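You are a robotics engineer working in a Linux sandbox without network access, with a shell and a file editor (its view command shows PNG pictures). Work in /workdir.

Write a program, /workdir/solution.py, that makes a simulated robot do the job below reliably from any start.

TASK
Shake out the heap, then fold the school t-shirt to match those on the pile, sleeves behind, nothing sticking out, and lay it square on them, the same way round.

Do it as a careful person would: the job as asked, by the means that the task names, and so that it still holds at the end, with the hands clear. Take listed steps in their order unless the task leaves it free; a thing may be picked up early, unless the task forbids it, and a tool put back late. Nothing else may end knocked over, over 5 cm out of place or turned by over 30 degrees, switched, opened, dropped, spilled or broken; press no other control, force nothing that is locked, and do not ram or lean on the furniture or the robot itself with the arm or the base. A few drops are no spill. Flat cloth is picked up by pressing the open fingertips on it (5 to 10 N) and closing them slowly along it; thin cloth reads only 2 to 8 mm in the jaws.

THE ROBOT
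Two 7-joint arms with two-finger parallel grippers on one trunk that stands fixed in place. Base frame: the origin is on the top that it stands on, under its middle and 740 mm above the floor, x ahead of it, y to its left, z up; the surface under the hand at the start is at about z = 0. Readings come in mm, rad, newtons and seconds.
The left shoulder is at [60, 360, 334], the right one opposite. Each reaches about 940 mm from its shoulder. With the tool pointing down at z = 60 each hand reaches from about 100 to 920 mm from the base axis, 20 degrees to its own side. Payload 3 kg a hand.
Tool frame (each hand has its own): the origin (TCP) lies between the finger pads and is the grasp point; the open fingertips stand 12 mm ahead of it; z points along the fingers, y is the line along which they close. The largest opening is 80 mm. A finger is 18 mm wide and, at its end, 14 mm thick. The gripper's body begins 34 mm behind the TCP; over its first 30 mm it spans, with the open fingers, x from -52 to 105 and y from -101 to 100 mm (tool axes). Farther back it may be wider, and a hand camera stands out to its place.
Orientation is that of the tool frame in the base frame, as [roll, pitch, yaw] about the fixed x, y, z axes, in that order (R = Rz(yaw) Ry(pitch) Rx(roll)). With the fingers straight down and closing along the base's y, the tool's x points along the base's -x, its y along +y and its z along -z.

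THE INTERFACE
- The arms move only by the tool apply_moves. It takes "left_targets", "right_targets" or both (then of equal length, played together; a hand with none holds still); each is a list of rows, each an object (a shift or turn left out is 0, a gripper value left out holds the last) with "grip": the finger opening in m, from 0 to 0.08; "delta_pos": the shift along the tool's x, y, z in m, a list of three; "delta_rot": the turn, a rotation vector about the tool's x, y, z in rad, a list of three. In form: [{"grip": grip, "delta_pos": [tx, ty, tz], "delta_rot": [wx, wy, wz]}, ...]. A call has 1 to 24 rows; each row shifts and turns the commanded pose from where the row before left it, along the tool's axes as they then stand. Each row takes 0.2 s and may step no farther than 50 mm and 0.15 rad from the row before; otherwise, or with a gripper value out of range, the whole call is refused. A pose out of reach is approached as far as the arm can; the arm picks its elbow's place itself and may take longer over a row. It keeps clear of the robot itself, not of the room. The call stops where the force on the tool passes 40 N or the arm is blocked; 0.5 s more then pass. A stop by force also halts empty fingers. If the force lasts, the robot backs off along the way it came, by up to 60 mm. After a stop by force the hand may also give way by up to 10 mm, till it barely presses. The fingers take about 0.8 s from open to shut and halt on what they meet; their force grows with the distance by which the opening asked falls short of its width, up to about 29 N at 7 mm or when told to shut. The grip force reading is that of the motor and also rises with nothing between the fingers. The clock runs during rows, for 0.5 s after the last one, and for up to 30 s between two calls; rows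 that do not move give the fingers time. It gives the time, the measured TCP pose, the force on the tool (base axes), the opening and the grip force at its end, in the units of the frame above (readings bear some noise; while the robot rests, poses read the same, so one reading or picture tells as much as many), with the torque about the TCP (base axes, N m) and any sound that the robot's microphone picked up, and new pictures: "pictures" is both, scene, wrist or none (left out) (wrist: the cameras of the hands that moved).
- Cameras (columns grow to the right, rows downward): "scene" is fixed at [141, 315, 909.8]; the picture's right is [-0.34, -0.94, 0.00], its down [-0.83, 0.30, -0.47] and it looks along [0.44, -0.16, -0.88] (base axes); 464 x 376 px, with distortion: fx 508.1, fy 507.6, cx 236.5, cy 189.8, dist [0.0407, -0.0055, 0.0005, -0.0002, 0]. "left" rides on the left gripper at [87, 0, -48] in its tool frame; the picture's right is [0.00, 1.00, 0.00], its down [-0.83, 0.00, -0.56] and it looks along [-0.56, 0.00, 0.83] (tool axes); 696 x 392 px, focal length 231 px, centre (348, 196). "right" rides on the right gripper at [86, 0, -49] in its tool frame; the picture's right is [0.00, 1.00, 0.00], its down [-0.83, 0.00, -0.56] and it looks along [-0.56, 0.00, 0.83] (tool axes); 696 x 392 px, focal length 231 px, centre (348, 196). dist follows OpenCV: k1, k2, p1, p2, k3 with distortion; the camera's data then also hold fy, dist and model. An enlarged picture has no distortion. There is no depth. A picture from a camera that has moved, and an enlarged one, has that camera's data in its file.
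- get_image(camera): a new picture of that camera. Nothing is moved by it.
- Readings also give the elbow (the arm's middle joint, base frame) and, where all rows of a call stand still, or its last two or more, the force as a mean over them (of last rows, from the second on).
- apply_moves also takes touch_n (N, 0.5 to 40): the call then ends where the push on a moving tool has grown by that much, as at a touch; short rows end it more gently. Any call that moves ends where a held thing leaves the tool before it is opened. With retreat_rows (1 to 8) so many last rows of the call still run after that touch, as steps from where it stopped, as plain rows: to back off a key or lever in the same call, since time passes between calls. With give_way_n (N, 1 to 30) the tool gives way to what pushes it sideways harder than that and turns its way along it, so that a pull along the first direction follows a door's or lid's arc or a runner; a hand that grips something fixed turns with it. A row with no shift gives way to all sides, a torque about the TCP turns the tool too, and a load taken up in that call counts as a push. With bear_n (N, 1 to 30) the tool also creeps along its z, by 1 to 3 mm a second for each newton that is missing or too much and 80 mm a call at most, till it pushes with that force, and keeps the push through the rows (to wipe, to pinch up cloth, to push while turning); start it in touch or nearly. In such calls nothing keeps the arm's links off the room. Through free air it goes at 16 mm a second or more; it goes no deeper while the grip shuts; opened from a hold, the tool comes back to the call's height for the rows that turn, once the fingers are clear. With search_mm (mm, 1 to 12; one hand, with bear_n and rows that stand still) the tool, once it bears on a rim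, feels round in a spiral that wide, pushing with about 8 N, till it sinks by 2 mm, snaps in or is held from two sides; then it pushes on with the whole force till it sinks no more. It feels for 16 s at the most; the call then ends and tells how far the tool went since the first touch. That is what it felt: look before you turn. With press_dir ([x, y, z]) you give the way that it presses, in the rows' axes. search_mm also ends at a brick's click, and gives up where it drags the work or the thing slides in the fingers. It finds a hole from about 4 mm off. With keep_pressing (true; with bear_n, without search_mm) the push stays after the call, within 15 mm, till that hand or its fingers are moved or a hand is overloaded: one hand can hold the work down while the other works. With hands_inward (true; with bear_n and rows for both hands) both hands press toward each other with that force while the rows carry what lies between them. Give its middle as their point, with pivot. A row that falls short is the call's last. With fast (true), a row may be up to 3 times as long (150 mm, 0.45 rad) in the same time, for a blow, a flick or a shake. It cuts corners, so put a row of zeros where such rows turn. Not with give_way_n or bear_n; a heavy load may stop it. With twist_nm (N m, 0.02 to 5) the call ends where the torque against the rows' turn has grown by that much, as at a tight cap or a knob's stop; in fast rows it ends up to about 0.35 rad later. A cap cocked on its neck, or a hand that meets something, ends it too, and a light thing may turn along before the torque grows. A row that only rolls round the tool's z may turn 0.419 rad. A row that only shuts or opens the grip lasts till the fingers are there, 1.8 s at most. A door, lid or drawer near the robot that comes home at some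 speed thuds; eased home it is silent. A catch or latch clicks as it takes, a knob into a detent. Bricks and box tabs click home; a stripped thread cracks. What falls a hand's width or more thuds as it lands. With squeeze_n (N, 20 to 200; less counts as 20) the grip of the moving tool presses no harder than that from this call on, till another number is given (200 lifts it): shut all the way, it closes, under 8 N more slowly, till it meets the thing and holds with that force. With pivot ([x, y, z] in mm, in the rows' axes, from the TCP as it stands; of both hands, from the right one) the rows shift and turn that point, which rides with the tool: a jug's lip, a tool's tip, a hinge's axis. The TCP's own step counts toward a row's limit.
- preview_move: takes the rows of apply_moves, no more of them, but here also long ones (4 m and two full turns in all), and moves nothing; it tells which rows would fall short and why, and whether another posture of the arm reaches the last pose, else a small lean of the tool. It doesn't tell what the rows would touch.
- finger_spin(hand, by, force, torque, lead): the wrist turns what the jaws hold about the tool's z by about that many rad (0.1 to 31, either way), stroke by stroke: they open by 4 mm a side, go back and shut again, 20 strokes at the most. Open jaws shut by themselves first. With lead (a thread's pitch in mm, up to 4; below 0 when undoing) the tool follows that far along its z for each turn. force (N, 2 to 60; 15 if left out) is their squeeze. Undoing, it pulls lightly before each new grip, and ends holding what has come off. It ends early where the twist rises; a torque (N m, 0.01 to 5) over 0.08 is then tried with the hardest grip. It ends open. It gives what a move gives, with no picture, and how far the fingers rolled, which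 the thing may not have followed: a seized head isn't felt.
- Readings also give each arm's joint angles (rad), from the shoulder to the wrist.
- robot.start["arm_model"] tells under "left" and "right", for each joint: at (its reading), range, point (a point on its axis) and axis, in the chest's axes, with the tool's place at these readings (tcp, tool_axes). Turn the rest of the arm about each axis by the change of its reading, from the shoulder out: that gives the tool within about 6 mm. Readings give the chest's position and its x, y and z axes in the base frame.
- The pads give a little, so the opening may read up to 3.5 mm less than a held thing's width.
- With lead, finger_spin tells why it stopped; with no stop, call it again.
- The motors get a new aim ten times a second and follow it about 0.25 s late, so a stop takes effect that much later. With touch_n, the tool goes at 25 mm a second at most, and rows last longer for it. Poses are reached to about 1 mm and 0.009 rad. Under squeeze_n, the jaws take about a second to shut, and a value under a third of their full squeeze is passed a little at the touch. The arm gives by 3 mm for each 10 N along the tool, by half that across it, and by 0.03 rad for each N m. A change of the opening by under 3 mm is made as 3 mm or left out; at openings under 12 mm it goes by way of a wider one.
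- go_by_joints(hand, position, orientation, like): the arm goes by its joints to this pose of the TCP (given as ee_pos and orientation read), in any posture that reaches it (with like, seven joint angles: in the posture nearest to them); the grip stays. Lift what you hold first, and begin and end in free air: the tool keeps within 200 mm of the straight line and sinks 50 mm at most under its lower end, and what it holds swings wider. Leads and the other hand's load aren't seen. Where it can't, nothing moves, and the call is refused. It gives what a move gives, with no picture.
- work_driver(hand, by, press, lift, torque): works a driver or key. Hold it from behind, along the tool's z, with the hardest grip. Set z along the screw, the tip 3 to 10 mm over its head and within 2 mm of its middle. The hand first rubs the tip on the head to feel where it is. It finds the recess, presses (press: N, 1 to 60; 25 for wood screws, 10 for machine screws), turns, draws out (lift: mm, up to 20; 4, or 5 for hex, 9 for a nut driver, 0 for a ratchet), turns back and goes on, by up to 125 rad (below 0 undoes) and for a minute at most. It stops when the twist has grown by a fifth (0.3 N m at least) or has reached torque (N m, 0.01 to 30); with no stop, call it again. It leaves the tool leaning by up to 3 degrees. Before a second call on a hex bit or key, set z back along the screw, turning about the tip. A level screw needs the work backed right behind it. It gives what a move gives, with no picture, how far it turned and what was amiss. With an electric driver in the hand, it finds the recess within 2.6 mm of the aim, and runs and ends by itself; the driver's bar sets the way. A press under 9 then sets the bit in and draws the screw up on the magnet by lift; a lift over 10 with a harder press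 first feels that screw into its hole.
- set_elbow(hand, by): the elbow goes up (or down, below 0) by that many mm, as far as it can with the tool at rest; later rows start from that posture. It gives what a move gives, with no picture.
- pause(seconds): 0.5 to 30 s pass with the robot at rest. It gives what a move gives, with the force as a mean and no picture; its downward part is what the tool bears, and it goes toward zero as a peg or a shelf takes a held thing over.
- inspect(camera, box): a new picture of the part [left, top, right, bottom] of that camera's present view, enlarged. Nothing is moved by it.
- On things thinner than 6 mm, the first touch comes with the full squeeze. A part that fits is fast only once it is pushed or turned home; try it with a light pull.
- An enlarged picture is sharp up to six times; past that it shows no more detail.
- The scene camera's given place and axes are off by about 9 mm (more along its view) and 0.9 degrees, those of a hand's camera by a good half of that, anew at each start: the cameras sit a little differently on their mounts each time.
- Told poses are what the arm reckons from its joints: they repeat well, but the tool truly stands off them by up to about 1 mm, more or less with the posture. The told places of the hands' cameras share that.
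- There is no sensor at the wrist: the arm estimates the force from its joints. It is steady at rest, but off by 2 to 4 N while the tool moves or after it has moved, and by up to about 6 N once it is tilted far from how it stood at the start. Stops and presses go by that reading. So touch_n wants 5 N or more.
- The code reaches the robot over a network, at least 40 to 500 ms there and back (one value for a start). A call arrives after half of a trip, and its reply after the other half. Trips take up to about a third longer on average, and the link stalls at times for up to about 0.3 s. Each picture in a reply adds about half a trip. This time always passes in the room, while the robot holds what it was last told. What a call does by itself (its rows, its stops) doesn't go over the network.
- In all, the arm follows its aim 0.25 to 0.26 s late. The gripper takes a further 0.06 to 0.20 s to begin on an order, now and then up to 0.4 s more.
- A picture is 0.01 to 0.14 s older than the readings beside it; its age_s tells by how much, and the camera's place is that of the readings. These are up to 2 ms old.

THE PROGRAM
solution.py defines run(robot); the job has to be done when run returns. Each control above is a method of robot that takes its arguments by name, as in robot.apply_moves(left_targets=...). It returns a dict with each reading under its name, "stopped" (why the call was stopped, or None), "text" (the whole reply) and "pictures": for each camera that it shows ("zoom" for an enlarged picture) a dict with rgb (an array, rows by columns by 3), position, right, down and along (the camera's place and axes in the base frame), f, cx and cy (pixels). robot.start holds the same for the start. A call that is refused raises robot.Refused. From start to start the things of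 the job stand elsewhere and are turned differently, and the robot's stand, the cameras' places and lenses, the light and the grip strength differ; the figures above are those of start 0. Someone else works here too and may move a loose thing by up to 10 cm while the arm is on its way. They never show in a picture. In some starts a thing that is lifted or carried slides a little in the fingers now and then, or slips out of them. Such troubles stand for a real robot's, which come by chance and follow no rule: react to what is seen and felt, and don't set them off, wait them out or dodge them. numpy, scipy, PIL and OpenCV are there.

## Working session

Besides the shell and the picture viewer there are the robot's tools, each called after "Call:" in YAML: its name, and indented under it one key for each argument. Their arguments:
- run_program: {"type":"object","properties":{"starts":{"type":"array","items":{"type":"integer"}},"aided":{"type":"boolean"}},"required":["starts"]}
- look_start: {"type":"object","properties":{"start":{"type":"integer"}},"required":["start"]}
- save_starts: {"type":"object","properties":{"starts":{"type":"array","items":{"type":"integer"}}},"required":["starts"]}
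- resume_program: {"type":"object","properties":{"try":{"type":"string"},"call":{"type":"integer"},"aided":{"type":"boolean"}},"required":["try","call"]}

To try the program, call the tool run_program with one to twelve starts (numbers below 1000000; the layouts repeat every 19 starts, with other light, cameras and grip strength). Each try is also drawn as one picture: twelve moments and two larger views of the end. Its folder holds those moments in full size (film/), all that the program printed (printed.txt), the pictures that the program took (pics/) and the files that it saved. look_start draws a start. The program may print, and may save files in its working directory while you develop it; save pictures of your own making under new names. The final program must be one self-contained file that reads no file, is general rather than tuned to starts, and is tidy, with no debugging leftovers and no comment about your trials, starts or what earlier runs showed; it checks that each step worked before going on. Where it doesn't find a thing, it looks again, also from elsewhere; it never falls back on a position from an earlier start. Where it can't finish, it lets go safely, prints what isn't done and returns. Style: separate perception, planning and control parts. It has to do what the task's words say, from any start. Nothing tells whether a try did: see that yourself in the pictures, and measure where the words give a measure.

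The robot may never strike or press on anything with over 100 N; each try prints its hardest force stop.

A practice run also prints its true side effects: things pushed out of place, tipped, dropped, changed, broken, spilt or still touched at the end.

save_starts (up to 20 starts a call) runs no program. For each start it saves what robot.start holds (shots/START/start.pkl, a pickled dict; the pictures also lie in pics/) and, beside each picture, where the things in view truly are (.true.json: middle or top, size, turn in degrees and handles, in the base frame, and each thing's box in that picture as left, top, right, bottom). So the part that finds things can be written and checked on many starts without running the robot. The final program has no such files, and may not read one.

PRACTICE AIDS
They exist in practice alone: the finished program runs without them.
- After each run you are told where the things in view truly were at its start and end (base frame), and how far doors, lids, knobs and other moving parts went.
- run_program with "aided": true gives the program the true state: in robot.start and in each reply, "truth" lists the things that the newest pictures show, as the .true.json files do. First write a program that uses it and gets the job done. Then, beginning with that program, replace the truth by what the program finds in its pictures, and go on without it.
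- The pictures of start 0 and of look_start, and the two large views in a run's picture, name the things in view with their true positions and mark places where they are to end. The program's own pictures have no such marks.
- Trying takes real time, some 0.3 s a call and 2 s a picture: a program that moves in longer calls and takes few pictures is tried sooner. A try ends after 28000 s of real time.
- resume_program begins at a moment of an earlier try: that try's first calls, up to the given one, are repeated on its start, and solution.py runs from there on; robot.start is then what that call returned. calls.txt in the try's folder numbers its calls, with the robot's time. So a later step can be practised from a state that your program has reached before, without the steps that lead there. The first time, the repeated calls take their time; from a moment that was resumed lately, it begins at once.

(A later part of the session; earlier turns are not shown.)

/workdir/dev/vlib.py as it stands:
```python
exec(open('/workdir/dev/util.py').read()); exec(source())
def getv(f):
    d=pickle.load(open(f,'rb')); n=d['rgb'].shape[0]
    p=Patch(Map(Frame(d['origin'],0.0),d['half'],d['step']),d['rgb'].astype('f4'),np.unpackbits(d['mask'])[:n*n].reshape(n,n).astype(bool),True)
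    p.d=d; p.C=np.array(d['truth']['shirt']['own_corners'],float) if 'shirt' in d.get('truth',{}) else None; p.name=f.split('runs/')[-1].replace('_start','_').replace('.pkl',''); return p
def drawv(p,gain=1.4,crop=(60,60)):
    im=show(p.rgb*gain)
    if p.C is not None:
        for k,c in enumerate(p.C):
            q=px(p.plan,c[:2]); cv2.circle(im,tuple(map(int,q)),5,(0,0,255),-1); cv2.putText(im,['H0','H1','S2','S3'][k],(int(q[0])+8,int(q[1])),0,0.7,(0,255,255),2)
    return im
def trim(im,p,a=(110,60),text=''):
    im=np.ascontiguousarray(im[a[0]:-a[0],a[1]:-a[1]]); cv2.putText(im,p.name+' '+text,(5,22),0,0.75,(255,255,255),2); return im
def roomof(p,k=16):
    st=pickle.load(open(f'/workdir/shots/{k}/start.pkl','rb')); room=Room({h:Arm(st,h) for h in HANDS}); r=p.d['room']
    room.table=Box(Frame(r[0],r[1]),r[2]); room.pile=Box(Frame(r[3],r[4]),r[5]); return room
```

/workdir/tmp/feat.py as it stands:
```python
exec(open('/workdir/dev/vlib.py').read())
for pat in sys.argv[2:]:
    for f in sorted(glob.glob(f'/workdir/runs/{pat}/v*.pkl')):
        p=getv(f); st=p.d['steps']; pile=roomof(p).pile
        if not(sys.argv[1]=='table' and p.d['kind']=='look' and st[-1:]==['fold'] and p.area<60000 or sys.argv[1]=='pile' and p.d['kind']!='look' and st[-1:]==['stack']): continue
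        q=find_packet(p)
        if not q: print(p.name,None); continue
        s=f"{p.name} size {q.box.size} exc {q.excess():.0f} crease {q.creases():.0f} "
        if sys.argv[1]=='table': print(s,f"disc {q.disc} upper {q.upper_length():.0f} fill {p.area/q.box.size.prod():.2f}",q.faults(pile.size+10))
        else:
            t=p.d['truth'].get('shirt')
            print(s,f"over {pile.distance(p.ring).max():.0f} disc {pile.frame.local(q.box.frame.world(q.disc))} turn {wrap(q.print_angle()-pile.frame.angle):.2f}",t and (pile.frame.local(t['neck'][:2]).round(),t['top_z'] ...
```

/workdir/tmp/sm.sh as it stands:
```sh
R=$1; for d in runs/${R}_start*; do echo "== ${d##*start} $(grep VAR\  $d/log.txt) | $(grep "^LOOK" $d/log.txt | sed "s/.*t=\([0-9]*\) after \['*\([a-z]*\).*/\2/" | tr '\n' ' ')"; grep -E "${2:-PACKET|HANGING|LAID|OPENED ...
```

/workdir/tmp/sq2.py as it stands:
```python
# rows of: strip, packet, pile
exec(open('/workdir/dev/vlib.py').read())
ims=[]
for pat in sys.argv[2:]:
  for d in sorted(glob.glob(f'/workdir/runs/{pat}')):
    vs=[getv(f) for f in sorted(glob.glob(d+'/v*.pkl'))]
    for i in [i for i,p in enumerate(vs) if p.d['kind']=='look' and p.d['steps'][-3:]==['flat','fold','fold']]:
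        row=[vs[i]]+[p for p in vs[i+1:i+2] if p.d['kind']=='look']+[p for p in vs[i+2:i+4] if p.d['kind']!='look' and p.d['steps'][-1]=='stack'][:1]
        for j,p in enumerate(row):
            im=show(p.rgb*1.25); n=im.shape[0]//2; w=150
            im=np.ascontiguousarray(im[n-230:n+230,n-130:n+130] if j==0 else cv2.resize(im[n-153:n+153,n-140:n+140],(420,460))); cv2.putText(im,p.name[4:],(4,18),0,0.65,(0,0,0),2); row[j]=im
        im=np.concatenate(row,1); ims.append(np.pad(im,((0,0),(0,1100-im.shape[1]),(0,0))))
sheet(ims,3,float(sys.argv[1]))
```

Call:
run_program:
  starts: [173,174,175,178,180,181,184,176,177,172,182,192]
  aided: true

```text
start 173: the program ran to its end; ended at 290 s after 119 calls; force stops 0; side effects: none; picture: runs/064_start173/film.png
truly, at the start (base frame, mm): blue school t-shirt middle [411.0, 501.0, 32.0], its own corners (two of the hem, then the upper outer ends) [[341.0, 464.0, 1.0], [404.0, 501.0, 1.0], [496.0, 430.0, 1.0], [330.0, 549.0, 1.0]], the middle of its top edge [497.0, 514.0, 5.0], 20% lying open; dial middle [750.0, 10.0, 208.0], turned to 0.0 degrees (shut 0.0, open 355.0); kitchen timer middle [750.0, 10.0, 177.0], turned 0.0 degrees; empty can middle [920.0, 50.0, 219.0], turned 0.0 degrees; kitchen scale middle [780.0, -250.0, 169.0], turned 0.0 degrees
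truly, at the end (base frame, mm): blue school t-shirt middle [302.0, -303.0, 62.0], its own corners (two of the hem, then the upper outer ends) [[416.0, -282.0, 62.0], [375.0, -348.0, 64.0], [339.0, -296.0, 55.0], [325.0, -214.0, 61.0]], the middle of its top edge [402.0, -329.0, 52.0], 27% lying open
truly, parts that move: dial turns from 0 (shut) to 355 (open) degrees: 0 at the start, 0 to 0 on the way, 0 at the end; kitchen scale tare button slides from 0 (shut) to 2 (open) mm: -0 at the start, -0 to -0 on the way, -0 at the end; gadget drawer slides from 0 (shut) to 390 (open) mm: 0 at the start, 0 to 0 on the way, 0 at the end; tub drawer slides from 0 (shut) to 390 (open) mm: 0 at the start, 0 to 0 on the way, 0 at the end
Done: the shirt lies folded on the pile.

start 174: the program ran to its end; ended at 442 s after 190 calls; force stops 0; side effects: none; picture: runs/064_start174/film.png
truly, at the start (base frame, mm): blue school t-shirt middle [470.0, 476.0, 32.0], its own corners (two of the hem, then the upper outer ends) [[391.0, 471.0, 1.0], [463.0, 480.0, 1.0], [521.0, 379.0, 1.0], [414.0, 552.0, 1.0]], the middle of its top edge [554.0, 455.0, 5.0], 21% lying open; dial middle [750.0, 10.0, 208.0], turned to 0.0 degrees (shut 0.0, open 355.0); kitchen timer middle [750.0, 10.0, 177.0], turned 0.0 degrees; empty can middle [920.0, 50.0, 219.0], turned 0.0 degrees; kitchen scale middle [780.0, -250.0, 169.0], turned 0.0 degrees
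truly, at the end (base frame, mm): blue school t-shirt middle [280.0, -317.0, 65.0], its own corners (two of the hem, then the upper outer ends) [[301.0, -211.0, 72.0], [368.0, -326.0, 61.0], [291.0, -413.0, 63.0], [269.0, -266.0, 65.0]], the middle of its top edge [385.0, -300.0, 52.0], 27% lying open
truly, parts that move: dial turns from 0 (shut) to 355 (open) degrees: 0 at the start, 0 to 0 on the way, 0 at the end; gadget drawer slides from 0 (shut) to 390 (open) mm: 0 at the start, 0 to 0 on the way, 0 at the end; kitchen scale tare button slides from 0 (shut) to 2 (open) mm: -0 at the start, -0 to -0 on the way, -0 at the end; tub drawer slides from 0 (shut) to 390 (open) mm: 0 at the start, 0 to 0 on the way, 0 at the end
Looking again: no cloth between the fingers
Looking again: no cloth between the fingers
Looking again: no cloth between the fingers
Looking again: no cloth between the fingers
Done: the shirt lies folded on the pile.

start 175: the program ran to its end; ended at 424 s after 177 calls; force stops 1, the hardest at 40 N; side effects: none; picture: runs/064_start175/film.png
truly, at the start (base frame, mm): blue school t-shirt middle [471.0, 475.0, 32.0], its own corners (two of the hem, then the upper outer ends) [[393.0, 460.0, 1.0], [464.0, 478.0, 1.0], [534.0, 385.0, 1.0], [406.0, 544.0, 1.0]], the middle of its top edge [557.0, 465.0, 5.0], 21% lying open; dial middle [750.0, 10.0, 208.0], turned to 0.0 degrees (shut 0.0, open 355.0); kitchen timer middle [750.0, 10.0, 177.0], turned 0.0 degrees; kitchen scale middle [780.0, -250.0, 169.0], turned 0.0 degrees; folded school t-shirt middle [300.0, -291.0, 39.0], turned -70.0 degrees; empty can middle [920.0, 50.0, 219.0], turned 0.0 degrees
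truly, at the end (base frame, mm): blue school t-shirt middle [475.0, 101.0, 16.0], its own corners (two of the hem, then the upper outer ends) [[508.0, 286.0, 4.0], [494.0, 168.0, 7.0], [444.0, -139.0, 13.0], [422.0, 261.0, 9.0]], the middle of its top edge [440.0, 8.0, 2.0], 35% lying open; folded school t-shirt middle [300.0, -291.0, 39.0], turned -70.0 degrees; folded school t-shirt middle [298.0, -286.0, 18.0], turned -73.0 degrees; laundry board middle [297.0, -289.0, 4.0], turned -72.0 degrees; kitchen timer middle [750.0, 10.0, 177.0], turned 0.0 degrees; dial middle [750.0, 10.0, 208.0], turned to 0.0 degrees (shut 0.0, open 355.0); kitchen scale middle [780.0, -250.0, 169.0], turned 0.0 degrees; kitchen scale tare button middle [835.0, -336.0, 179.0], slid to -0.0 (shut 0.0, open 2.0); gadget drawer middle [910.0, -95.0, -4.0], slid to 0.0 (shut 0.0, open 390.0)
truly, parts that move: dial turns from 0 (shut) to 355 (open) degrees: 0 at the start, 0 to 0 on the way, 0 at the end; gadget drawer slides from 0 (shut) to 390 (open) mm: 0 at the start, 0 to 0 on the way, 0 at the end; tub drawer slides from 0 (shut) to 390 (open) mm: 0 at the start, 0 to 0 on the way, 0 at the end; kitchen scale tare button slides from 0 (shut) to 2 (open) mm: -0 at the start, -0 to -0 on the way, -0 at the end
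Looking again: stopped in row 7 (left hand): the arm was blocked (arm near the other arm); the commanded pose is now the measured one
Looking again: a hand fell short of its way
Looking again: a hand fell short of its way
Looking again: a hand fell short of its way
Looking again: a hand fell short of its way
Looking again: stopped in row 6 (left hand): the arm was blocked (arm near the other arm); the commanded pose is now the measured one
Looking again: a hand fell short of its way

start 178: the program ran to its end; ended at 276 s after 119 calls; force stops 0; side effects: none; picture: runs/064_start178/film.png
truly, at the start (base frame, mm): blue school t-shirt middle [474.0, 451.0, 32.0], its own corners (two of the hem, then the upper outer ends) [[396.0, 439.0, 1.0], [467.0, 454.0, 1.0], [533.0, 358.0, 1.0], [412.0, 523.0, 1.0]], the middle of its top edge [560.0, 437.0, 5.0], 20% lying open; dial middle [750.0, -40.0, 208.0], turned to 0.0 degrees (shut 0.0, open 355.0); kitchen timer middle [750.0, -40.0, 177.0], turned 0.0 degrees; empty can middle [920.0, 0.0, 219.0], turned 0.0 degrees; kitchen scale middle [780.0, -300.0, 169.0], turned 0.0 degrees
truly, at the end (base frame, mm): blue school t-shirt middle [289.0, -324.0, 62.0], its own corners (two of the hem, then the upper outer ends) [[395.0, -262.0, 61.0], [382.0, -352.0, 58.0], [316.0, -381.0, 60.0], [304.0, -357.0, 72.0]], the middle of its top edge [402.0, -316.0, 51.0], 27% lying open
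truly, parts that move: dial turns from 0 (shut) to 355 (open) degrees: 0 at the start, 0 to 0 on the way, 0 at the end; kitchen scale tare button slides from 0 (shut) to 2 (open) mm: -0 at the start, -0 to -0 on the way, -0 at the end; gadget drawer slides from 0 (shut) to 390 (open) mm: 0 at the start, 0 to 0 on the way, 0 at the end; tub drawer slides from 0 (shut) to 390 (open) mm: 0 at the start, 0 to 0 on the way, 0 at the end
Done: the shirt lies folded on the pile.

start 180: the program ran to its end; ended at 357 s after 147 calls; force stops 0; side effects: none; picture: runs/064_start180/film.png
truly, at the start (base frame, mm): blue school t-shirt middle [543.0, 379.0, 32.0], its own corners (two of the hem, then the upper outer ends) [[465.0, 365.0, 1.0], [536.0, 381.0, 1.0], [603.0, 286.0, 1.0], [480.0, 449.0, 1.0]], the middle of its top edge [629.0, 366.0, 5.0], 21% lying open; dial middle [800.0, -90.0, 208.0], turned to 0.0 degrees (shut 0.0, open 355.0); kitchen timer middle [800.0, -90.0, 177.0], turned 0.0 degrees
truly, at the end (base frame, mm): blue school t-shirt middle [318.0, -362.0, 66.0], its own corners (two of the hem, then the upper outer ends) [[406.0, -317.0, 60.0], [380.0, -394.0, 69.0], [328.0, -447.0, 61.0], [346.0, -309.0, 59.0]], the middle of its top edge [408.0, -351.0, 55.0], 26% lying open; folded school t-shirt middle [337.0, -365.0, 39.0], turned -91.0 degrees
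truly, parts that move: dial turns from 0 (shut) to 355 (open) degrees: 0 at the start, 0 to 0 on the way, 0 at the end; gadget drawer slides from 0 (shut) to 390 (open) mm: 0 at the start, 0 to 0 on the way, 0 at the end; tub drawer slides from 0 (shut) to 390 (open) mm: 0 at the start, 0 to 0 on the way, 0 at the end
Done: the shirt lies folded on the pile.

start 181: the program ran to its end; ended at 388 s after 152 calls; force stops 0; side effects: none; picture: runs/064_start181/film.png
truly, at the start (base frame, mm): blue school t-shirt middle [490.0, 439.0, 32.0], its own corners (two of the hem, then the upper outer ends) [[414.0, 462.0, 1.0], [485.0, 444.0, 1.0], [502.0, 329.0, 1.0], [465.0, 530.0, 1.0]], the middle of its top edge [561.0, 388.0, 5.0], 21% lying open; dial middle [800.0, -40.0, 208.0], turned to 0.0 degrees (shut 0.0, open 355.0); kitchen timer middle [800.0, -40.0, 177.0], turned 0.0 degrees; empty can middle [970.0, 0.0, 219.0], turned 0.0 degrees
truly, at the end (base frame, mm): blue school t-shirt middle [316.0, -323.0, 64.0], its own corners (two of the hem, then the upper outer ends) [[393.0, -290.0, 64.0], [389.0, -365.0, 60.0], [318.0, -292.0, 69.0], [335.0, -293.0, 59.0]], the middle of its top edge [407.0, -356.0, 51.0], 28% lying open; folded school t-shirt middle [323.0, -324.0, 39.0], turned -93.0 degrees; folded school t-shirt middle [321.0, -324.0, 18.0], turned -96.0 degrees; laundry board middle [320.0, -320.0, 4.0], turned -95.0 degrees
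truly, parts that move: dial turns from 0 (shut) to 355 (open) degrees: 0 at the start, 0 to 0 on the way, 0 at the end; gadget drawer slides from 0 (shut) to 390 (open) mm: 0 at the start, 0 to 0 on the way, 0 at the end; tub drawer slides from 0 (shut) to 390 (open) mm: 0 at the start, 0 to 0 on the way, 0 at the end
Beginning anew: creased

start 184: the program ran to its end; ended at 325 s after 141 calls; force stops 0; side effects: none; picture: runs/064_start184/film.png
truly, at the start (base frame, mm): blue school t-shirt middle [479.0, 456.0, 32.0], its own corners (two of the hem, then the upper outer ends) [[400.0, 466.0, 1.0], [473.0, 461.0, 1.0], [510.0, 351.0, 1.0], [438.0, 542.0, 1.0]], the middle of its top edge [557.0, 419.0, 5.0], 20% lying open; dial middle [750.0, -40.0, 208.0], turned to 0.0 degrees (shut 0.0, open 355.0); kitchen timer middle [750.0, -40.0, 177.0], turned 0.0 degrees; empty can middle [920.0, 0.0, 219.0], turned 0.0 degrees; kitchen scale middle [780.0, -300.0, 169.0], turned 0.0 degrees; gadget drawer middle [910.0, -145.0, -4.0], slid to 0.0 (shut 0.0, open 390.0)
truly, at the end (base frame, mm): blue school t-shirt middle [285.0, -346.0, 65.0], its own corners (two of the hem, then the upper outer ends) [[395.0, -305.0, 69.0], [370.0, -406.0, 78.0], [255.0, -395.0, 62.0], [246.0, -287.0, 65.0]], the middle of its top edge [378.0, -390.0, 72.0], 26% lying open; folded school t-shirt middle [299.0, -346.0, 39.0], turned -105.0 degrees; folded school t-shirt middle [298.0, -344.0, 18.0], turned -107.0 degrees; laundry board middle [298.0, -343.0, 4.0], turned -106.0 degrees
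truly, parts that move: dial turns from 0 (shut) to 355 (open) degrees: 0 at the start, 0 to 0 on the way, 0 at the end; gadget drawer slides from 0 (shut) to 390 (open) mm: 0 at the start, 0 to 0 on the way, 0 at the end; kitchen scale tare button slides from 0 (shut) to 2 (open) mm: -0 at the start, -0 to -0 on the way, -0 at the end; tub drawer slides from 0 (shut) to 390 (open) mm: 0 at the start, 0 to 0 on the way, 0 at the end
Beginning anew: off the pile's middle, creased

start 176: the program ran to its end; ended at 382 s after 166 calls; force stops 0; side effects: none; picture: runs/064_start176/film.png
truly, at the start (base frame, mm): blue school t-shirt middle [471.0, 402.0, 32.0], its own corners (two of the hem, then the upper outer ends) [[399.0, 368.0, 1.0], [463.0, 402.0, 1.0], [553.0, 328.0, 1.0], [391.0, 453.0, 1.0]], the middle of its top edge [557.0, 412.0, 5.0], 20% lying open; dial middle [800.0, -90.0, 208.0], turned to 0.0 degrees (shut 0.0, open 355.0); kitchen timer middle [800.0, -90.0, 177.0], turned 0.0 degrees; empty can middle [970.0, -50.0, 219.0], turned 0.0 degrees
truly, at the end (base frame, mm): blue school t-shirt middle [337.0, -378.0, 64.0], its own corners (two of the hem, then the upper outer ends) [[451.0, -344.0, 65.0], [419.0, -415.0, 67.0], [371.0, -396.0, 55.0], [335.0, -315.0, 65.0]], the middle of its top edge [437.0, -384.0, 67.0], 27% lying open; folded school t-shirt middle [342.0, -382.0, 39.0], turned -94.0 degrees
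truly, parts that move: dial turns from 0 (shut) to 355 (open) degrees: 0 at the start, 0 to 0 on the way, 0 at the end; gadget drawer slides from 0 (shut) to 390 (open) mm: 0 at the start, 0 to 0 on the way, 0 at the end
Done: the shirt lies folded on the pile.

start 177: the program ran to its end; ended at 286 s after 124 calls; force stops 0; side effects: none; picture: runs/064_start177/film.png
truly, at the start (base frame, mm): blue school t-shirt middle [551.0, 421.0, 32.0], its own corners (two of the hem, then the upper outer ends) [[474.0, 437.0, 1.0], [546.0, 426.0, 1.0], [574.0, 313.0, 1.0], [518.0, 509.0, 1.0]], the middle of its top edge [627.0, 378.0, 5.0], 21% lying open; dial middle [800.0, -90.0, 208.0], turned to 0.0 degrees (shut 0.0, open 355.0); kitchen timer middle [800.0, -90.0, 177.0], turned 0.0 degrees; empty can middle [970.0, -50.0, 219.0], turned 0.0 degrees; kitchen scale middle [830.0, -350.0, 169.0], turned 0.0 degrees
truly, at the end (base frame, mm): blue school t-shirt middle [338.0, -398.0, 64.0], its own corners (two of the hem, then the upper outer ends) [[428.0, -337.0, 56.0], [426.0, -424.0, 65.0], [378.0, -454.0, 64.0], [350.0, -342.0, 59.0]], the middle of its top edge [441.0, -388.0, 51.0], 27% lying open; folded school t-shirt middle [353.0, -395.0, 39.0], turned -77.0 degrees
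truly, parts that move: dial turns from 0 (shut) to 355 (open) degrees: 0 at the start, 0 to 0 on the way, 0 at the end; gadget drawer slides from 0 (shut) to 390 (open) mm: 0 at the start, 0 to 0 on the way, 0 at the end
Done: the shirt lies folded on the pile.

start 172: the program ran to its end; ended at 26 s after 18 calls; force stops 0; side effects: none; picture: runs/064_start172/film.png
truly, at the start (base frame, mm): blue school t-shirt middle [237.0, -86.0, 32.0], its own corners (two of the hem, then the upper outer ends) [[205.0, -13.0, 1.0], [238.0, -78.0, 1.0], [163.0, -167.0, 1.0], [290.0, -7.0, 1.0]], the middle of its top edge [246.0, -172.0, 5.0], 21% lying open
truly, at the end (base frame, mm): blue school t-shirt middle [237.0, -86.0, 32.0], its own corners (two of the hem, then the upper outer ends) [[205.0, -13.0, 1.0], [238.0, -78.0, 1.0], [163.0, -167.0, 1.0], [290.0, -7.0, 1.0]], the middle of its top edge [246.0, -172.0, 5.0], 21% lying open; empty can middle [332.0, -686.0, 219.0], turned -45.0 degrees; dial middle [184.0, -594.0, 208.0], turned to 0.0 degrees (shut 0.0, open 355.0); kitchen timer middle [184.0, -594.0, 177.0], turned -45.0 degrees
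truly, parts that move: dial turns from 0 (shut) to 355 (open) degrees: 0 at the start, 0 to 0 on the way, 0 at the end; kitchen scale tare button slides from 0 (shut) to 2 (open) mm: -0 at the start, -0 to -0 on the way, -0 at the end
Not done: the heap and the pile are not both to be seen

start 182: the program ran to its end; ended at 26 s after 17 calls; force stops 0; side effects: none; picture: runs/064_start182/film.png
truly, at the start (base frame, mm): blue school t-shirt middle [510.0, 38.0, 32.0], its own corners (two of the hem, then the upper outer ends) [[446.0, 85.0, 1.0], [507.0, 45.0, 1.0], [486.0, -70.0, 1.0], [517.0, 132.0, 1.0]], the middle of its top edge [561.0, -33.0, 5.0], 21% lying open
truly, at the end (base frame, mm): blue school t-shirt middle [510.0, 38.0, 32.0], its own corners (two of the hem, then the upper outer ends) [[446.0, 85.0, 1.0], [507.0, 45.0, 1.0], [486.0, -70.0, 1.0], [517.0, 132.0, 1.0]], the middle of its top edge [561.0, -33.0, 5.0], 21% lying open; dial middle [325.0, -523.0, 208.0], turned to 0.0 degrees (shut 0.0, open 355.0); empty can middle [474.0, -615.0, 219.0], turned -45.0 degrees; kitchen timer middle [325.0, -523.0, 177.0], turned -45.0 degrees; kitchen scale middle [163.0, -728.0, 169.0], turned -45.0 degrees; kitchen scale tare button middle [141.0, -828.0, 179.0], slid to -0.0 (shut 0.0, open 2.0); gadget drawer middle [364.0, -711.0, -4.0], slid to 0.0 (shut 0.0, open 390.0)
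truly, parts that move: dial turns from 0 (shut) to 355 (open) degrees: 0 at the start, 0 to 0 on the way, 0 at the end; kitchen scale tare button slides from 0 (shut) to 2 (open) mm: -0 at the start, -0 to -0 on the way, -0 at the end; gadget drawer slides from 0 (shut) to 390 (open) mm: 0 at the start, 0 to 0 on the way, 0 at the end
Not done: the heap and the pile are not both to be seen

start 192: the program ran to its end; ended at 358 s after 158 calls; force stops 0; side effects: none; picture: runs/064_start192/film.png
truly, at the start (base frame, mm): blue school t-shirt middle [411.0, 501.0, 32.0], its own corners (two of the hem, then the upper outer ends) [[340.0, 465.0, 1.0], [403.0, 501.0, 1.0], [496.0, 430.0, 1.0], [330.0, 549.0, 1.0]], the middle of its top edge [497.0, 514.0, 5.0], 20% lying open; dial middle [750.0, 10.0, 208.0], turned to 0.0 degrees (shut 0.0, open 355.0); kitchen timer middle [750.0, 10.0, 177.0], turned 0.0 degrees; empty can middle [920.0, 50.0, 219.0], turned 0.0 degrees; kitchen scale middle [780.0, -250.0, 169.0], turned 0.0 degrees
truly, at the end (base frame, mm): blue school t-shirt middle [317.0, -311.0, 62.0], its own corners (two of the hem, then the upper outer ends) [[399.0, -284.0, 61.0], [380.0, -351.0, 65.0], [300.0, -384.0, 64.0], [336.0, -218.0, 71.0]], the middle of its top edge [430.0, -346.0, 44.0], 30% lying open; folded school t-shirt middle [316.0, -311.0, 39.0], turned -103.0 degrees; folded school t-shirt middle [314.0, -310.0, 18.0], turned -106.0 degrees; laundry board middle [313.0, -307.0, 4.0], turned -104.0 degrees
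truly, parts that move: dial turns from 0 (shut) to 355 (open) degrees: 0 at the start, 0 to 0 on the way, 0 at the end; kitchen scale tare button slides from 0 (shut) to 2 (open) mm: -0 at the start, -0 to -0 on the way, -0 at the end; gadget drawer slides from 0 (shut) to 390 (open) mm: 0 at the start, 0 to 0 on the way, 0 at the end; tub drawer slides from 0 (shut) to 390 (open) mm: 0 at the start, 0 to 0 on the way, 0 at the end
Beginning anew: off the pile's middle
```

```bash
cd /workdir; bash tmp/sm.sh 064 'ONPILE|PRINT' | cut -c1-220; python tmp/feat.py table '064_*'; python tmp/feat.py pile '064_*'; python tmp/sq2.py 0.55 '064_*'
```

```text
== 172  | 
PRINT Not done: the heap and the pile are not both to be seen
== 173  |   shake ends shoulders fold fold fold fold stack 
   ONPILE H0[93 48 62] H1[ 68 -25  64] S2[21 17 55] S3[-11  94  61] N[90 -1 52] C[-13   2  62] top 87.0
PRINT Done: the shirt lies folded on the pile.
== 174  |   shake ends sleeves hem shoulders fold fold fold fold fold fold fold stack 
PRINT Looking again: no cloth between the fingers
PRINT Looking again: no cloth between the fingers
PRINT Looking again: no cloth between the fingers
PRINT Looking again: no cloth between the fingers
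   ONPILE H0[43 88 72] H1[ 74 -42  61] S2[ -25 -103   63] S3[-3 44 65] N[ 98 -22  52] C[-7 -8 65] top 89.0
PRINT Done: the shirt lies folded on the pile.
== 175  |   shake ends hem shoulders fold fold fold fold fold fold fold hem hem 
PRINT Looking again: stopped in row 7 (left hand): the arm was blocked (arm near the other arm); the commanded pose is now the measured one
PRINT Looking again: a hand fell short of its way
PRINT Looking again: a hand fell short of its way
PRINT Looking again: a hand fell short of its way
PRINT Looking again: a hand fell short of its way
PRINT Looking again: stopped in row 6 (left hand): the arm was blocked (arm near the other arm); the commanded pose is now the measured one
PRINT Looking again: a hand fell short of its way
== 176  |   shake ends shoulders shoulders hem shoulders fold fold fold fold stack 
   ONPILE H0[107  44  65] H1[ 80 -29  67] S2[ 31 -13  55] S3[-11  65  65] N[96  3 67] C[-5  2 64] top 92.0
PRINT Done: the shirt lies folded on the pile.
== 177  |   shake ends shoulders fold fold fold fold stack 
   ONPILE H0[89 39 56] H1[ 67 -45  65] S2[ 14 -64  64] S3[12 52 59] N[ 90 -13  51] C[-13   0  64] top 84.0
PRINT Done: the shirt lies folded on the pile.
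== 178  |   shake ends shoulders fold fold fold fold stack 
   ONPILE H0[97 47 61] H1[ 74 -40  58] S2[  5 -61  60] S3[ -4 -36  72] N[98 -7 51] C[-15  -2  62] top 84.0
PRINT Done: the shirt lies folded on the pile.
== 180  |   shake ends hem hem shoulders fold fold fold fold stack 
   ONPILE H0[71 49 60] H1[ 46 -29  69] S2[ -5 -82  61] S3[10 56 59] N[73 15 55] C[-17   2  66] top 101.0
PRINT Done: the shirt lies folded on the pile.
== 181  |   shake ends shoulders shoulders hem shoulders fold fold fold fold stack 
   ONPILE H0[70 34 64] H1[ 70 -41  60] S2[-5 28 69] S3[12 28 59] N[ 88 -31  51] C[-5 -3 64] top 90.0
PRINT Beginning anew: creased
== 182  | 
PRINT Not done: the heap and the pile are not both to be seen
== 184  |   shake ends hem hem shoulders fold fold fold fold stack 
PRINT would begin anew ['collar off the middle']
   ONPILE H0[88 62 69] H1[ 88 -42  78] S2[-26 -60  62] S3[-61  43  65] N[ 92 -25  72] C[-9 -5 65] top 97.0
PRINT Beginning anew: off the pile's middle, creased
== 192  |   shake ends shoulders shoulders hem shoulders fold fold fold fold stack 
   ONPILE H0[79 44 61] H1[ 75 -26  65] S2[  5 -76  64] S3[ 2 94 71] N[123 -10  44] C[ 5 -1 62] top 86.0
PRINT Beginning anew: off the pile's middle
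064_173/v07 size [208.1 196.2] exc 5 crease 16  disc [-13.2   1.1] upper 207 fill 0.98 []
064_174/v12 size [208.3 182.7] exc 7 crease 253  disc [-16.8  -9.1] upper 203 fill 0.96 []
064_176/v10 size [207.9 184.4] exc 7 crease 394  disc [-13.3  -1.5] upper 207 fill 0.98 []
064_177/v07 size [211.8 188.5] exc 5 crease 167  disc [-9.8 -4.4] upper 212 fill 0.96 []
064_178/v07 size [219.1 183.7] exc 3 crease 140  disc [-18.2 -10.2] upper 207 fill 0.97 []
064_180/v09 size [224.9 190.5] exc 3 crease 168  disc [-9.   1.8] upper 219 fill 0.95 []
064_181/v10 size [217.9 195.6] exc 4 crease 89  disc [ -4.  -10.4] upper 221 fill 0.96 []
064_184/v09 size [214.1 196.4] exc 9 crease 858  disc [-20.2 -21. ] upper 203 fill 0.94 ['collar off the middle']
064_192/v10 size [223.7 189.7] exc 10 crease 466  disc [-11.5  -4.1] upper 216 fill 0.96 []
064_173/v09 size [212.1 200.4] exc 6 crease 237  over 15 disc [-19.3   1.6] turn -0.04 (array([90., -1.]), 87.0) []
064_174/v14 size [205.2 189.9] exc 8 crease 19  over 14 disc [ -3.3 -13.4] turn -0.04 (array([ 98., -22.]), 89.0) []
064_176/v12 size [209.4 191. ] exc 7 crease 185  over 11 disc [-10.4  -0.9] turn 0.01 (array([96.,  3.]), 92.0) []
064_177/v09 size [214.1 190.3] exc 3 crease 176  over 12 disc [-16.3  -7.8] turn 0.06 (array([ 90., -13.]), 84.0) []
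064_178/v09 size [220.7 188.7] exc 7 crease 8  over 11 disc [-25.8  -4.2] turn 0.02 (array([98., -7.]), 84.0) []
064_180/v11 size [217.3 191.9] exc 6 crease 34  over 10 disc [-13.    0.9] turn 0.05 (array([73., 15.]), 101.0) []
064_181/v12 size [211.  197.2] exc 5 crease 893  over 13 disc [ 10.5 -13. ] turn 0.03 (array([ 88., -31.]), 90.0) ['creased']
064_184/v11 size [208.3 198.9] exc 9 crease 824  over 14 disc [-20.9 -30.6] turn 0.10 (array([ 92., -25.]), 97.0) ["off the pile's middle", 'creased']
064_192/v12 size [224.9 199.4] exc 4 crease 323  over 20 disc [16.7 -6.9] turn -0.06 (array([123., -10.]), 86.0) ["off the pile's middle"]
```

View /workdir/tmp/m.png

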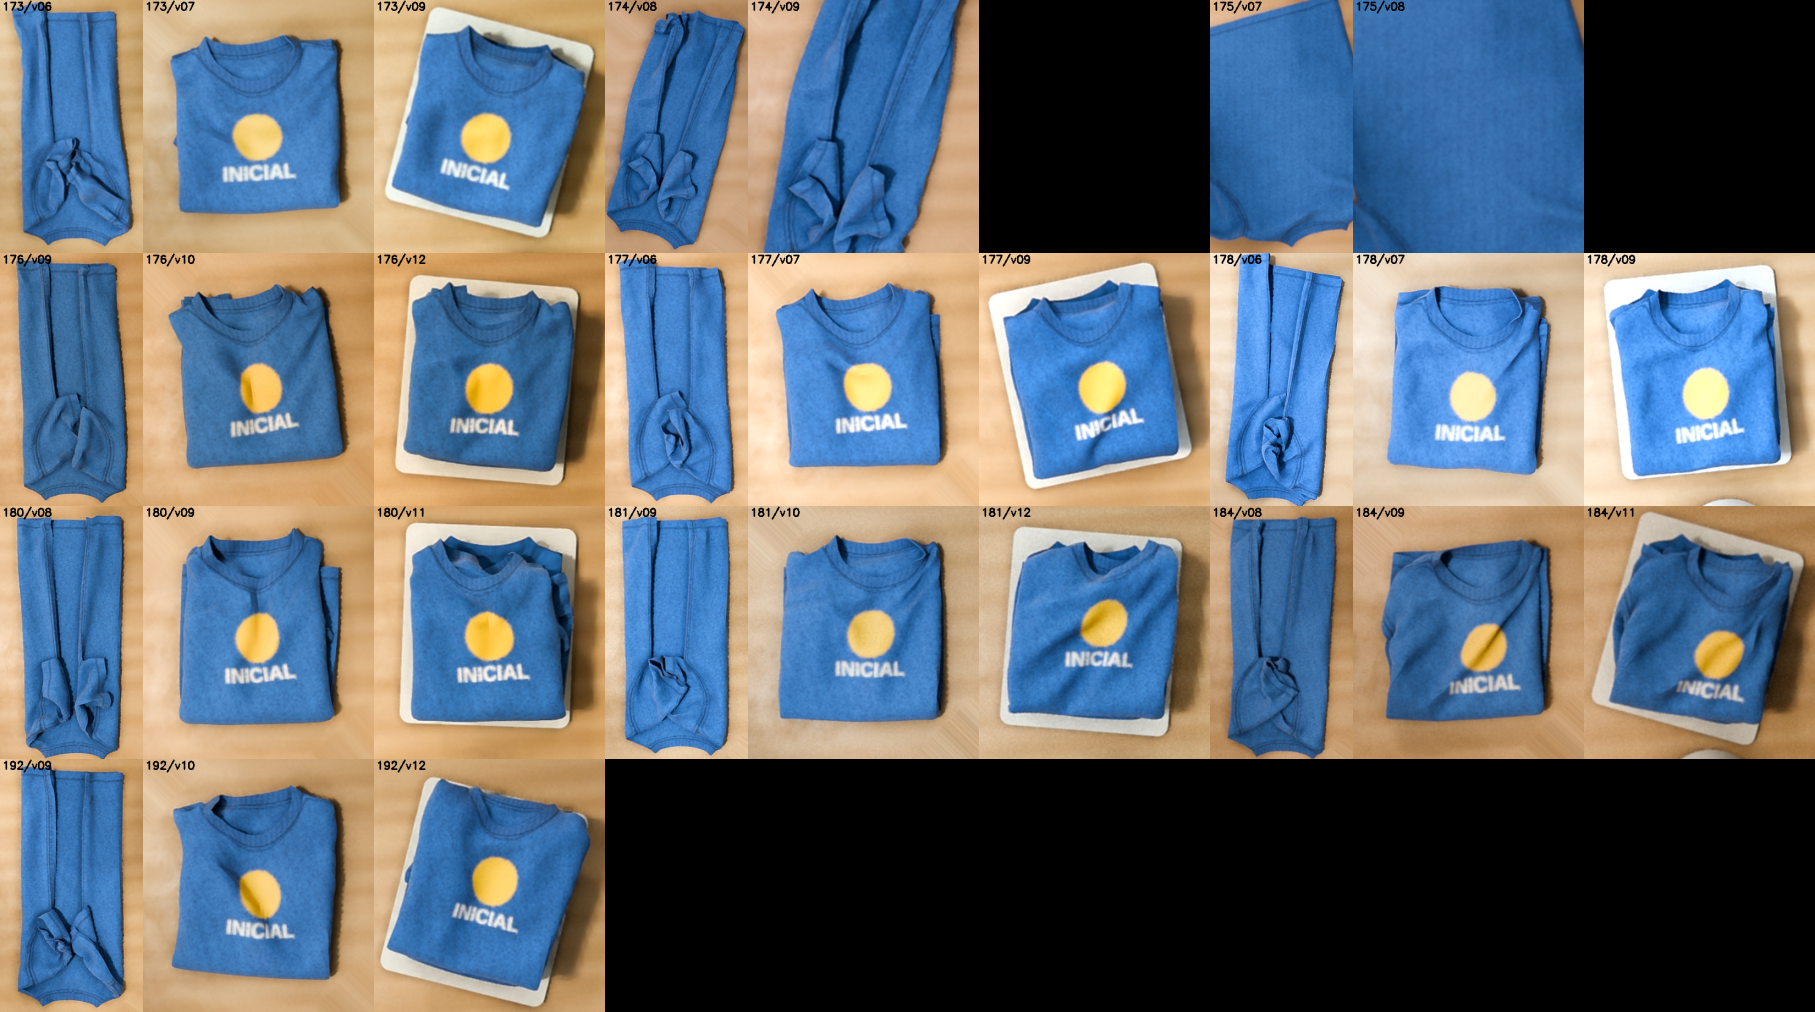

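```bash
cd /workdir; sed -n '/LOOK v04/,$p' runs/064_start175/log.txt | grep -v '^   shirt\|LINE\|realign' | cut -c1-260 | head -90
```

```text
LOOK v04 look(6,) call 62 t=148 after ['hem'] area 127407
   SHIRT hem [537.8 139.3] 0.30 w 310 L 392 face -1 flat False corners [1, 9] neck -15 sleeves [-305.7  232.1] [-271.5 -231.9]
   find_neck 0.2s (array([169. ,   9.5]), np.float64(0.36))
   STEP shoulders [206.8  43.1] 3.44 {'right': array([289.6, -90.2,  15. ,  -0.8,   0. ,   0. ]), 'left': array([185.3, 166.4,  15. ,  -1.1,   0.2,   0. ])}
#63 apply  t=156/405 l:[168 156  91] F[0 0 2] w39.4 q r:[ 274 -104   89] F[ 0 -3 -2] w40.0 q 
#64 apply  t=157/407 l:[167 156  21] F[1 0 1] w39.4 q r:[ 275 -103   22] F[-2 -1 -2] w40.0 q 
#65 apply ['bear_n'] t=160/419 l:[185 167  16] F[-3  1 13] w3.2 q r:[290 -89  15] F[-5 -4 17] w2.6 q 
#66 apply  t=163/433 l:[425 256 443] F[0 0 0] w3.2 q r:[504 -12 444] F[-2  0 -1] w2.6 q 
#67 apply  t=165/438 l:[552 295 420] F[-1  0  0] w3.2 q r:[636  29 420] F[-3 -1 -2] w2.6 q 
#68 apply  t=169/456 l:[166 175  24] F[-1  0  0] w3.2 q r:[250 -88  22] F[ 0 -1  0] w2.6 q 
#69 apply  t=170/461 l:[166 175  24] F[-1  0  0] w30.2 q r:[250 -88  22] F[ 0 -1  0] w29.6 q 
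#70 apply  t=172/467 l:[147 168 111] F[ 0 -1 -1] w30.2 q r:[ 231 -102  110] F[-1  0  0] w29.6 q 
#71 apply  t=176/469 l:[349 605 421] F[ 0 -1  0] w80.0 q r:[403 130 440] F[-2 -2  0] w80.0 q 
LOOK v05 look(6,) call 73 t=176 after ['shoulders'] area 139170
   SHIRT hem [554.9 153.5] 0.28 w 320 L 424 face -1 flat True corners [6, 3] neck -8 sleeves [-336.7  232.2] [-301.6 -222.2]
   plan_side_fold 0.8s (13, {'left': array([493. , 278.1,  15. ,   0.3,   0. ,   0. ]), 'right': array([184.3, 259.9,  15. ,  -3.4,  -0. ,   0.2])})
   plan_side_fold 0.6s (-4, {'left': array([571.6,  15.9,  15. ,   0.3,   0. ,   0. ]), 'right': array([ 325. , -113.8,   15. ,    2.4,   -0. ,   -0.2])})
   plan_half_fold 0.1s (28, {'left': [[169.0, 117.0], [458.0, 208.0]], 'right': [[215.0, -36.0], [505.0, 40.0]]}, 'drag', np.int64(72), 'fold', -187)
   plan_side_fold 0.8s (13, {'left': array([493.3, 278.4,  15. ,   0.3,   0. ,   0. ]), 'right': array([184.8, 260.2,  15. ,  -3.4,  -0. ,   0.2])})
#74 apply  t=186/480 l:[488 298 172] F[0 1 0] w36.2 q[ 1.  -0.1 -0.8  2.6 -0.1  0.6  0.5] r:[200 275 180] F[-2 -1  0] w40.0 q[ 1.4  0.5 -0.   1.8  0.   0.9 -1.5]  right hand out of reach, approached as far as the arm can: row 16 (row 16: the arm would meet the
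#75 apply  t=187/481 l:[488 296  90] F[0 0 0] w36.2 q[ 0.9  0.2 -0.7  2.6  0.4  0.4  0.1] r:[192 278 108] F[-1 -2 -1] w40.0 q[ 1.4  0.6 -0.   1.8  0.   0.7 -1.6]  right hand out of reach, approached as far as the arm can: row 3 (row 3: the arm would meet the r
#76 apply  t=190/483 l:[488 425 172] F[0 0 0] w36.2 q[ 0.8 -0.1 -1.   2.6 -0.2  0.6  0.6] 
#77 apply  t=192/484 r:[290  59 170] F[-2  0 -1] w40.0 q 
#78 go_by ['hand'] t=195/486 l:[488 423 172] F[1 0 0] w36.2 q 
#79 apply  t=198/489 l:[488 423 172] F[0 1 0] w36.2 q[ 0.4 -0.1 -0.6  2.6 -0.1  0.6  0.5] r:[209 251 169] F[-2 -2 -1] w40.0 q[ 1.1  0.4  0.2  1.9 -0.1  0.8 -1.5] stopped in row 7 (left hand): the arm was blocked (arm near the other arm); the commanded pose is 
PRINT Looking again: stopped in row 7 (left hand): the arm was blocked (arm near the other arm); the commanded pose is now the measured one
#80 apply  t=200/490 l:[488 423 172] F[0 1 0] w50.2 q r:[210 250 170] F[-1 -2 -1] w49.9 q 
#81 apply  t=205/493 l:[350 606 420] F[ 1 -1  0] w80.0 q r:[374 130 440] F[-2 -1 -1] w80.0 q 
LOOK v06 look(10,) call 83 t=205 after ['fold'] area 136939
   SHIRT hem [553.3 153.1] 0.28 w 317 L 420 face -1 flat True corners [5, 3] neck -7 sleeves [-333.4  230.4] [-298.9 -220.8]
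   plan_side_fold 0.9s (13, {'left': array([491.1, 276.2,  15. ,   0.3,   0. ,   0. ]), 'right': array([186.4, 258.7,  15. ,  -3.4,  -0. ,   0.2])})
#84 apply  t=212/502 l:[487 295  90] F[0 0 0] w36.0 q[ 0.6  0.2 -0.4  2.6  0.2  0.4  0.3] r:[191 277 108] F[-2  0 -1] w40.0 q[ 1.1  0.6  0.3  1.8 -0.2  0.7 -1.5]  right hand out of reach, approached as far as the arm can: row 18 (row 18: the arm would meet the
#85 apply  t=212/503 l:[486 293  90] F[1 0 0] w36.0 q[ 0.6  0.2 -0.4  2.6  0.2  0.3  0.3] r:[192 277 108] F[-2  0 -1] w40.0 q[ 1.1  0.6  0.3  1.8 -0.2  0.7 -1.5]  right hand out of reach, approached as far as the arm can: row 1 (row 1: the arm would meet the r
#86 apply  t=214/504 l:[487 422 171] F[-1 -1  0] w36.0 q 
#87 apply  t=215/505 r:[192 277 108] F[-1 -1 -1] w40.0 q stopped in row 1 (left hand): the arm was blocked (arm near the other arm); the commanded pose is now the measured one
#88 apply  t=217/506 l:[491 383 170] F[-1  1  0] w36.0 q[ 0.5 -0.1 -0.5  2.6 -0.1  0.6  0.5] r:[192 277 107] F[ 0 -1 -1] w40.0 q[ 1.1  0.6  0.3  1.8 -0.2  0.7 -1.5]  right hand out of reach, approached as far as the arm can: row 1 (row 1: the arm would meet th
PRINT Looking again: a hand fell short of its way
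#89 apply  t=218/507 l:[491 383 170] F[-1  1  0] w49.9 q r:[192 277 107] F[ 0 -1 -1] w49.9 q 
#90 apply  t=219/508 r:[192 277 182] F[-3  2 -1] w49.9 q 
#91 apply  t=224/511 l:[350 604 419] F[-1  0  0] w80.0 q r:[374 131 440] F[-2  0 -2] w80.0 q 
LOOK v07 look(10,) call 93 t=224 after ['fold'] area 136903
   SHIRT hem [553.3 153. ] 0.28 w 317 L 420 face -1 flat True corners [5, 3] neck -7 sleeves [-333.2  230.4] [-298.6 -220.6]
   plan_side_fold 0.8s (13, {'left': array([490.7, 275.9,  15. ,   0.3,   0. ,   0. ]), 'right': array([186.7, 258.6,  15. ,  -3.4,  -0. ,   0.2])})
#94 apply  t=232/519 l:[486 294  89] F[0 0 0] w36.0 q[ 0.6  0.2 -0.4  2.6  0.2  0.4  0.3] r:[192 279 108] F[-2  0 -1] w40.0 q[ 1.   0.6  0.4  1.8 -0.3  0.7 -1.4]  right hand out of reach, approached as far as the arm can: row 18 (row 18: the arm would meet the
#95 apply  t=232/520 l:[485 293  90] F[ 0  0 -1] w36.0 q[ 0.6  0.2 -0.4  2.6  0.2  0.4  0.3] r:[192 278 108] F[-2 -1 -1] w40.0 q[ 1.   0.6  0.4  1.8 -0.3  0.7 -1.4]  right hand out of reach, approached as far as the arm can: row 1 (row 1: the arm would meet th
#96 apply  t=234/521 l:[485 422 171] F[ 0 -1 -1] w36.0 q 
#97 apply  t=236/522 r:[292  60 170] F[-2 -1 -3] w40.0 q 
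#98 apply  t=239/524 l:[485 421 171] F[-1  0 -1] w36.0 q[ 0.5 -0.1 -0.6  2.6 -0.1  0.6  0.5] r:[191 278 108] F[-2 -1 -3] w40.0 q[ 1.   0.6  0.4  1.8 -0.3  0.8 -1.4]  right hand out of reach, approached as far as the arm can: row 7 (row 7: the arm would meet th
PRINT Looking again: a hand fell short of its way
#99 apply  t=240/524 l:[486 421 171] F[-1  0 -1] w49.9 q r:[191 278 108] F[-2 -1 -3] w49.9 q 
#100 apply  t=242/525 r:[191 278 183] F[-1  1 -2] w49.9 q 
#101 apply  t=246/528 l:[351 605 420] F[ 0  0 -1] w80.0 q r:[375 131 440] F[ 0 -1 -2] w80.0 q 
LOOK v08 look(10,) call 103 t=246 after ['fold'] area 136783
   SHIRT hem [553.3 152.9] 0.28 w 317 L 421 face -1 flat True corners [5, 3] neck -7 sleeves [-331.8  230.6] [-299.1 -220.4]
   plan_side_fold 1.0s (13, {'left': array([492.2, 276.6,  15. ,   0.3,   0. ,   0. ]), 'right': array([188.8, 258.2,  15. ,  -3.4,  -0. ,   0.2])})
#104 apply  t=253/535 l:[488 295  89] F[-1  0  0] w36.2 q[ 0.7  0.2 -0.5  2.6  0.3  0.4  0.3] r:[193 279 108] F[-3 -1 -1] w40.0 q[ 1.   0.6  0.3  1.8 -0.3  0.7 -1.4]  right hand out of reach, approached as far as the arm can: row 18 (row 18: the arm would meet
#105 apply  t=254/536 l:[486 294  90] F[ 0  1 -1] w36.2 q[ 0.7  0.2 -0.5  2.6  0.2  0.4  0.3] r:[193 279 108] F[-2 -1  0] w40.0 q[ 1.   0.6  0.3  1.8 -0.3  0.7 -1.4]  right hand out of reach, approached as far as the arm can: row 1 (row 1: the arm would meet t
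#106 apply  t=256/538 l:[488 423 170] F[-1 -1 -1] w36.2 q 
#107 apply  t=258/539 r:[292  59 170] F[-2 -2 -1] w40.0 q 
#108 apply  t=260/541 l:[488 423 170] F[-1  0 -1] w36.2 q[ 0.5 -0.1 -0.7  2.6 -0.1  0.6  0.5] r:[193 278 107] F[-2 -1 -1] w40.0 q[ 1.   0.6  0.4  1.8 -0.3  0.7 -1.4]  right hand out of reach, approached as far as the arm can: row 7 (row 7: the arm would meet t
PRINT Looking again: a hand fell short of its way
#109 apply  t=262/541 l:[488 423 170] F[-1  0 -1] w50.2 q r:[193 278 107] F[-2 -1  0] w49.9 q 
#110 apply  t=263/542 r:[193 278 182] F[-1 -1 -2] w49.9 q 
#111 apply  t=267/545 l:[350 604 421] F[0 0 0] w80.0 q r:[374 130 441] F[-1  0 -2] w80.0 q 
LOOK v09 look(10,) call 113 t=267 after ['fold'] area 136780
   SHIRT hem [553.  152.9] 0.28 w 317 L 420 face -1 flat True corners [6, 3] neck -7 sleeves [-332.1  230.6] [-299.5 -219.9]
   plan_side_fold 0.9s (13, {'left': array([490.7, 276. ,  15. ,   0.3,   0. ,   0. ]), 'right': array([187.9, 258.5,  15. ,  -3.4,  -0. ,   0.2])})
#114 apply  t=274/552 l:[485 294  89] F[-1  0 -1] w36.5 q[ 0.7  0.2 -0.5  2.6  0.3  0.4  0.3] r:[193 279 108] F[-2 -1 -1] w40.0 q[ 1.   0.6  0.3  1.8 -0.3  0.7 -1.4]  right hand out of reach, approached as far as the arm can: row 18 (row 18: the arm would meet
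#115 apply  t=275/553 l:[485 293  90] F[-1  0 -1] w36.5 q[ 0.7  0.2 -0.5  2.6  0.2  0.4  0.3] r:[193 279 108] F[-2  0 -1] w40.0 q[ 1.   0.6  0.3  1.8 -0.3  0.7 -1.4]  right hand out of reach, approached as far as the arm can: row 1 (row 1: the arm would meet t
#116 apply  t=277/554 l:[486 422 170] F[0 0 0] w36.5 q 
#117 apply  t=279/556 r:[293  60 171] F[-3 -1  0] w40.0 q 
#118 apply  t=282/558 l:[486 422 170] F[-1  1  0] w36.5 q[ 0.5 -0.1 -0.7  2.6 -0.1  0.6  0.5] r:[192 278 107] F[-2  0 -1] w40.0 q[ 1.   0.6  0.4  1.8 -0.3  0.8 -1.4]  right hand out of reach, approached as far as the arm can: row 7 (row 7: the arm would meet t
PRINT Looking again: a hand fell short of its way
#119 apply  t=283/559 l:[486 422 170] F[-1  0  0] w50.5 q r:[192 278 107] F[-3  0  0] w49.9 q 
#120 apply  t=284/560 r:[193 278 183] F[-1  0  0] w49.9 q 
#121 apply  t=289/563 l:[352 605 420] F[0 0 1] w80.0 q r:[374 130 440] F[-1 -2 -1] w80.0 q 
LOOK v10 look(10,) call 123 t=289 after ['fold'] area 136827
   SHIRT hem [552.8 153.2] 0.28 w 317 L 420 face -1 flat True corners [5, 3] neck -7 sleeves [-332.2  230.9] [-298.8 -220.6]
   plan_side_fold 0.9s (13, {'left': array([491.9, 276.8,  15. ,   0.3,   0. ,   0. ]), 'right': array([187.3, 258.9,  15. ,  -3.4,  -0. ,   0.2])})
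#124 apply  t=296/570 l:[489 294  90] F[0 0 0] w35.7 q[ 0.8  0.2 -0.6  2.6  0.3  0.4  0.2] r:[189 280 109] F[-1 -1 -1] w40.0 q[ 1.   0.6  0.4  1.8 -0.3  0.8 -1.4]  right hand out of reach, approached as far as the arm can: row 18 (row 18: the arm would meet th
#125 apply  t=297/571 l:[486 294  90] F[ 1  0 -1] w35.7 q[ 0.8  0.2 -0.6  2.6  0.3  0.4  0.2] r:[190 279 107] F[-1  1 -1] w40.0 q[ 1.   0.6  0.4  1.8 -0.3  0.8 -1.4]  right hand out of reach, approached as far as the arm can: row 1 (row 1: the arm would meet t
#126 apply  t=299/573 l:[488 423 170] F[-1  1  0] w35.7 q 
#127 apply  t=301/574 r:[291  60 169] F[-1 -1 -3] w40.0 q 
#128 go_by ['hand'] t=304/576 l:[488 423 170] F[-1  2  0] w35.7 q 
#129 apply  t=308/579 l:[488 424 170] F[-1  1 -1] w35.7 q r:[225 231 170] F[ 0  0 -1] w40.0 q stopped in row 6 (left hand): the arm was blocked (arm near the other arm); the commanded pose is now the measured one
PRINT Looking again: stopped in row 6 (left hand): the arm was blocked (arm near the other arm); the commanded pose is now the measured one
#130 apply  t=309/580 l:[488 424 170] F[-2  2 -1] w49.6 q r:[226 231 170] F[-1 -2 -1] w49.9 q 
#131 apply  t=314/583 l:[350 605 420] F[ 0 -1 -2] w79.5 q r:[373 131 440] F[-2 -1 -2] w80.0 q 
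LOOK v11 look(10,) call 133 t=314 after ['fold'] area 136741
   SHIRT hem [553.2 153.4] 0.28 w 317 L 420 face -1 flat True corners [6, 2] neck -7 sleeves [-332.3  230.7] [-300.5 -219.4]
```

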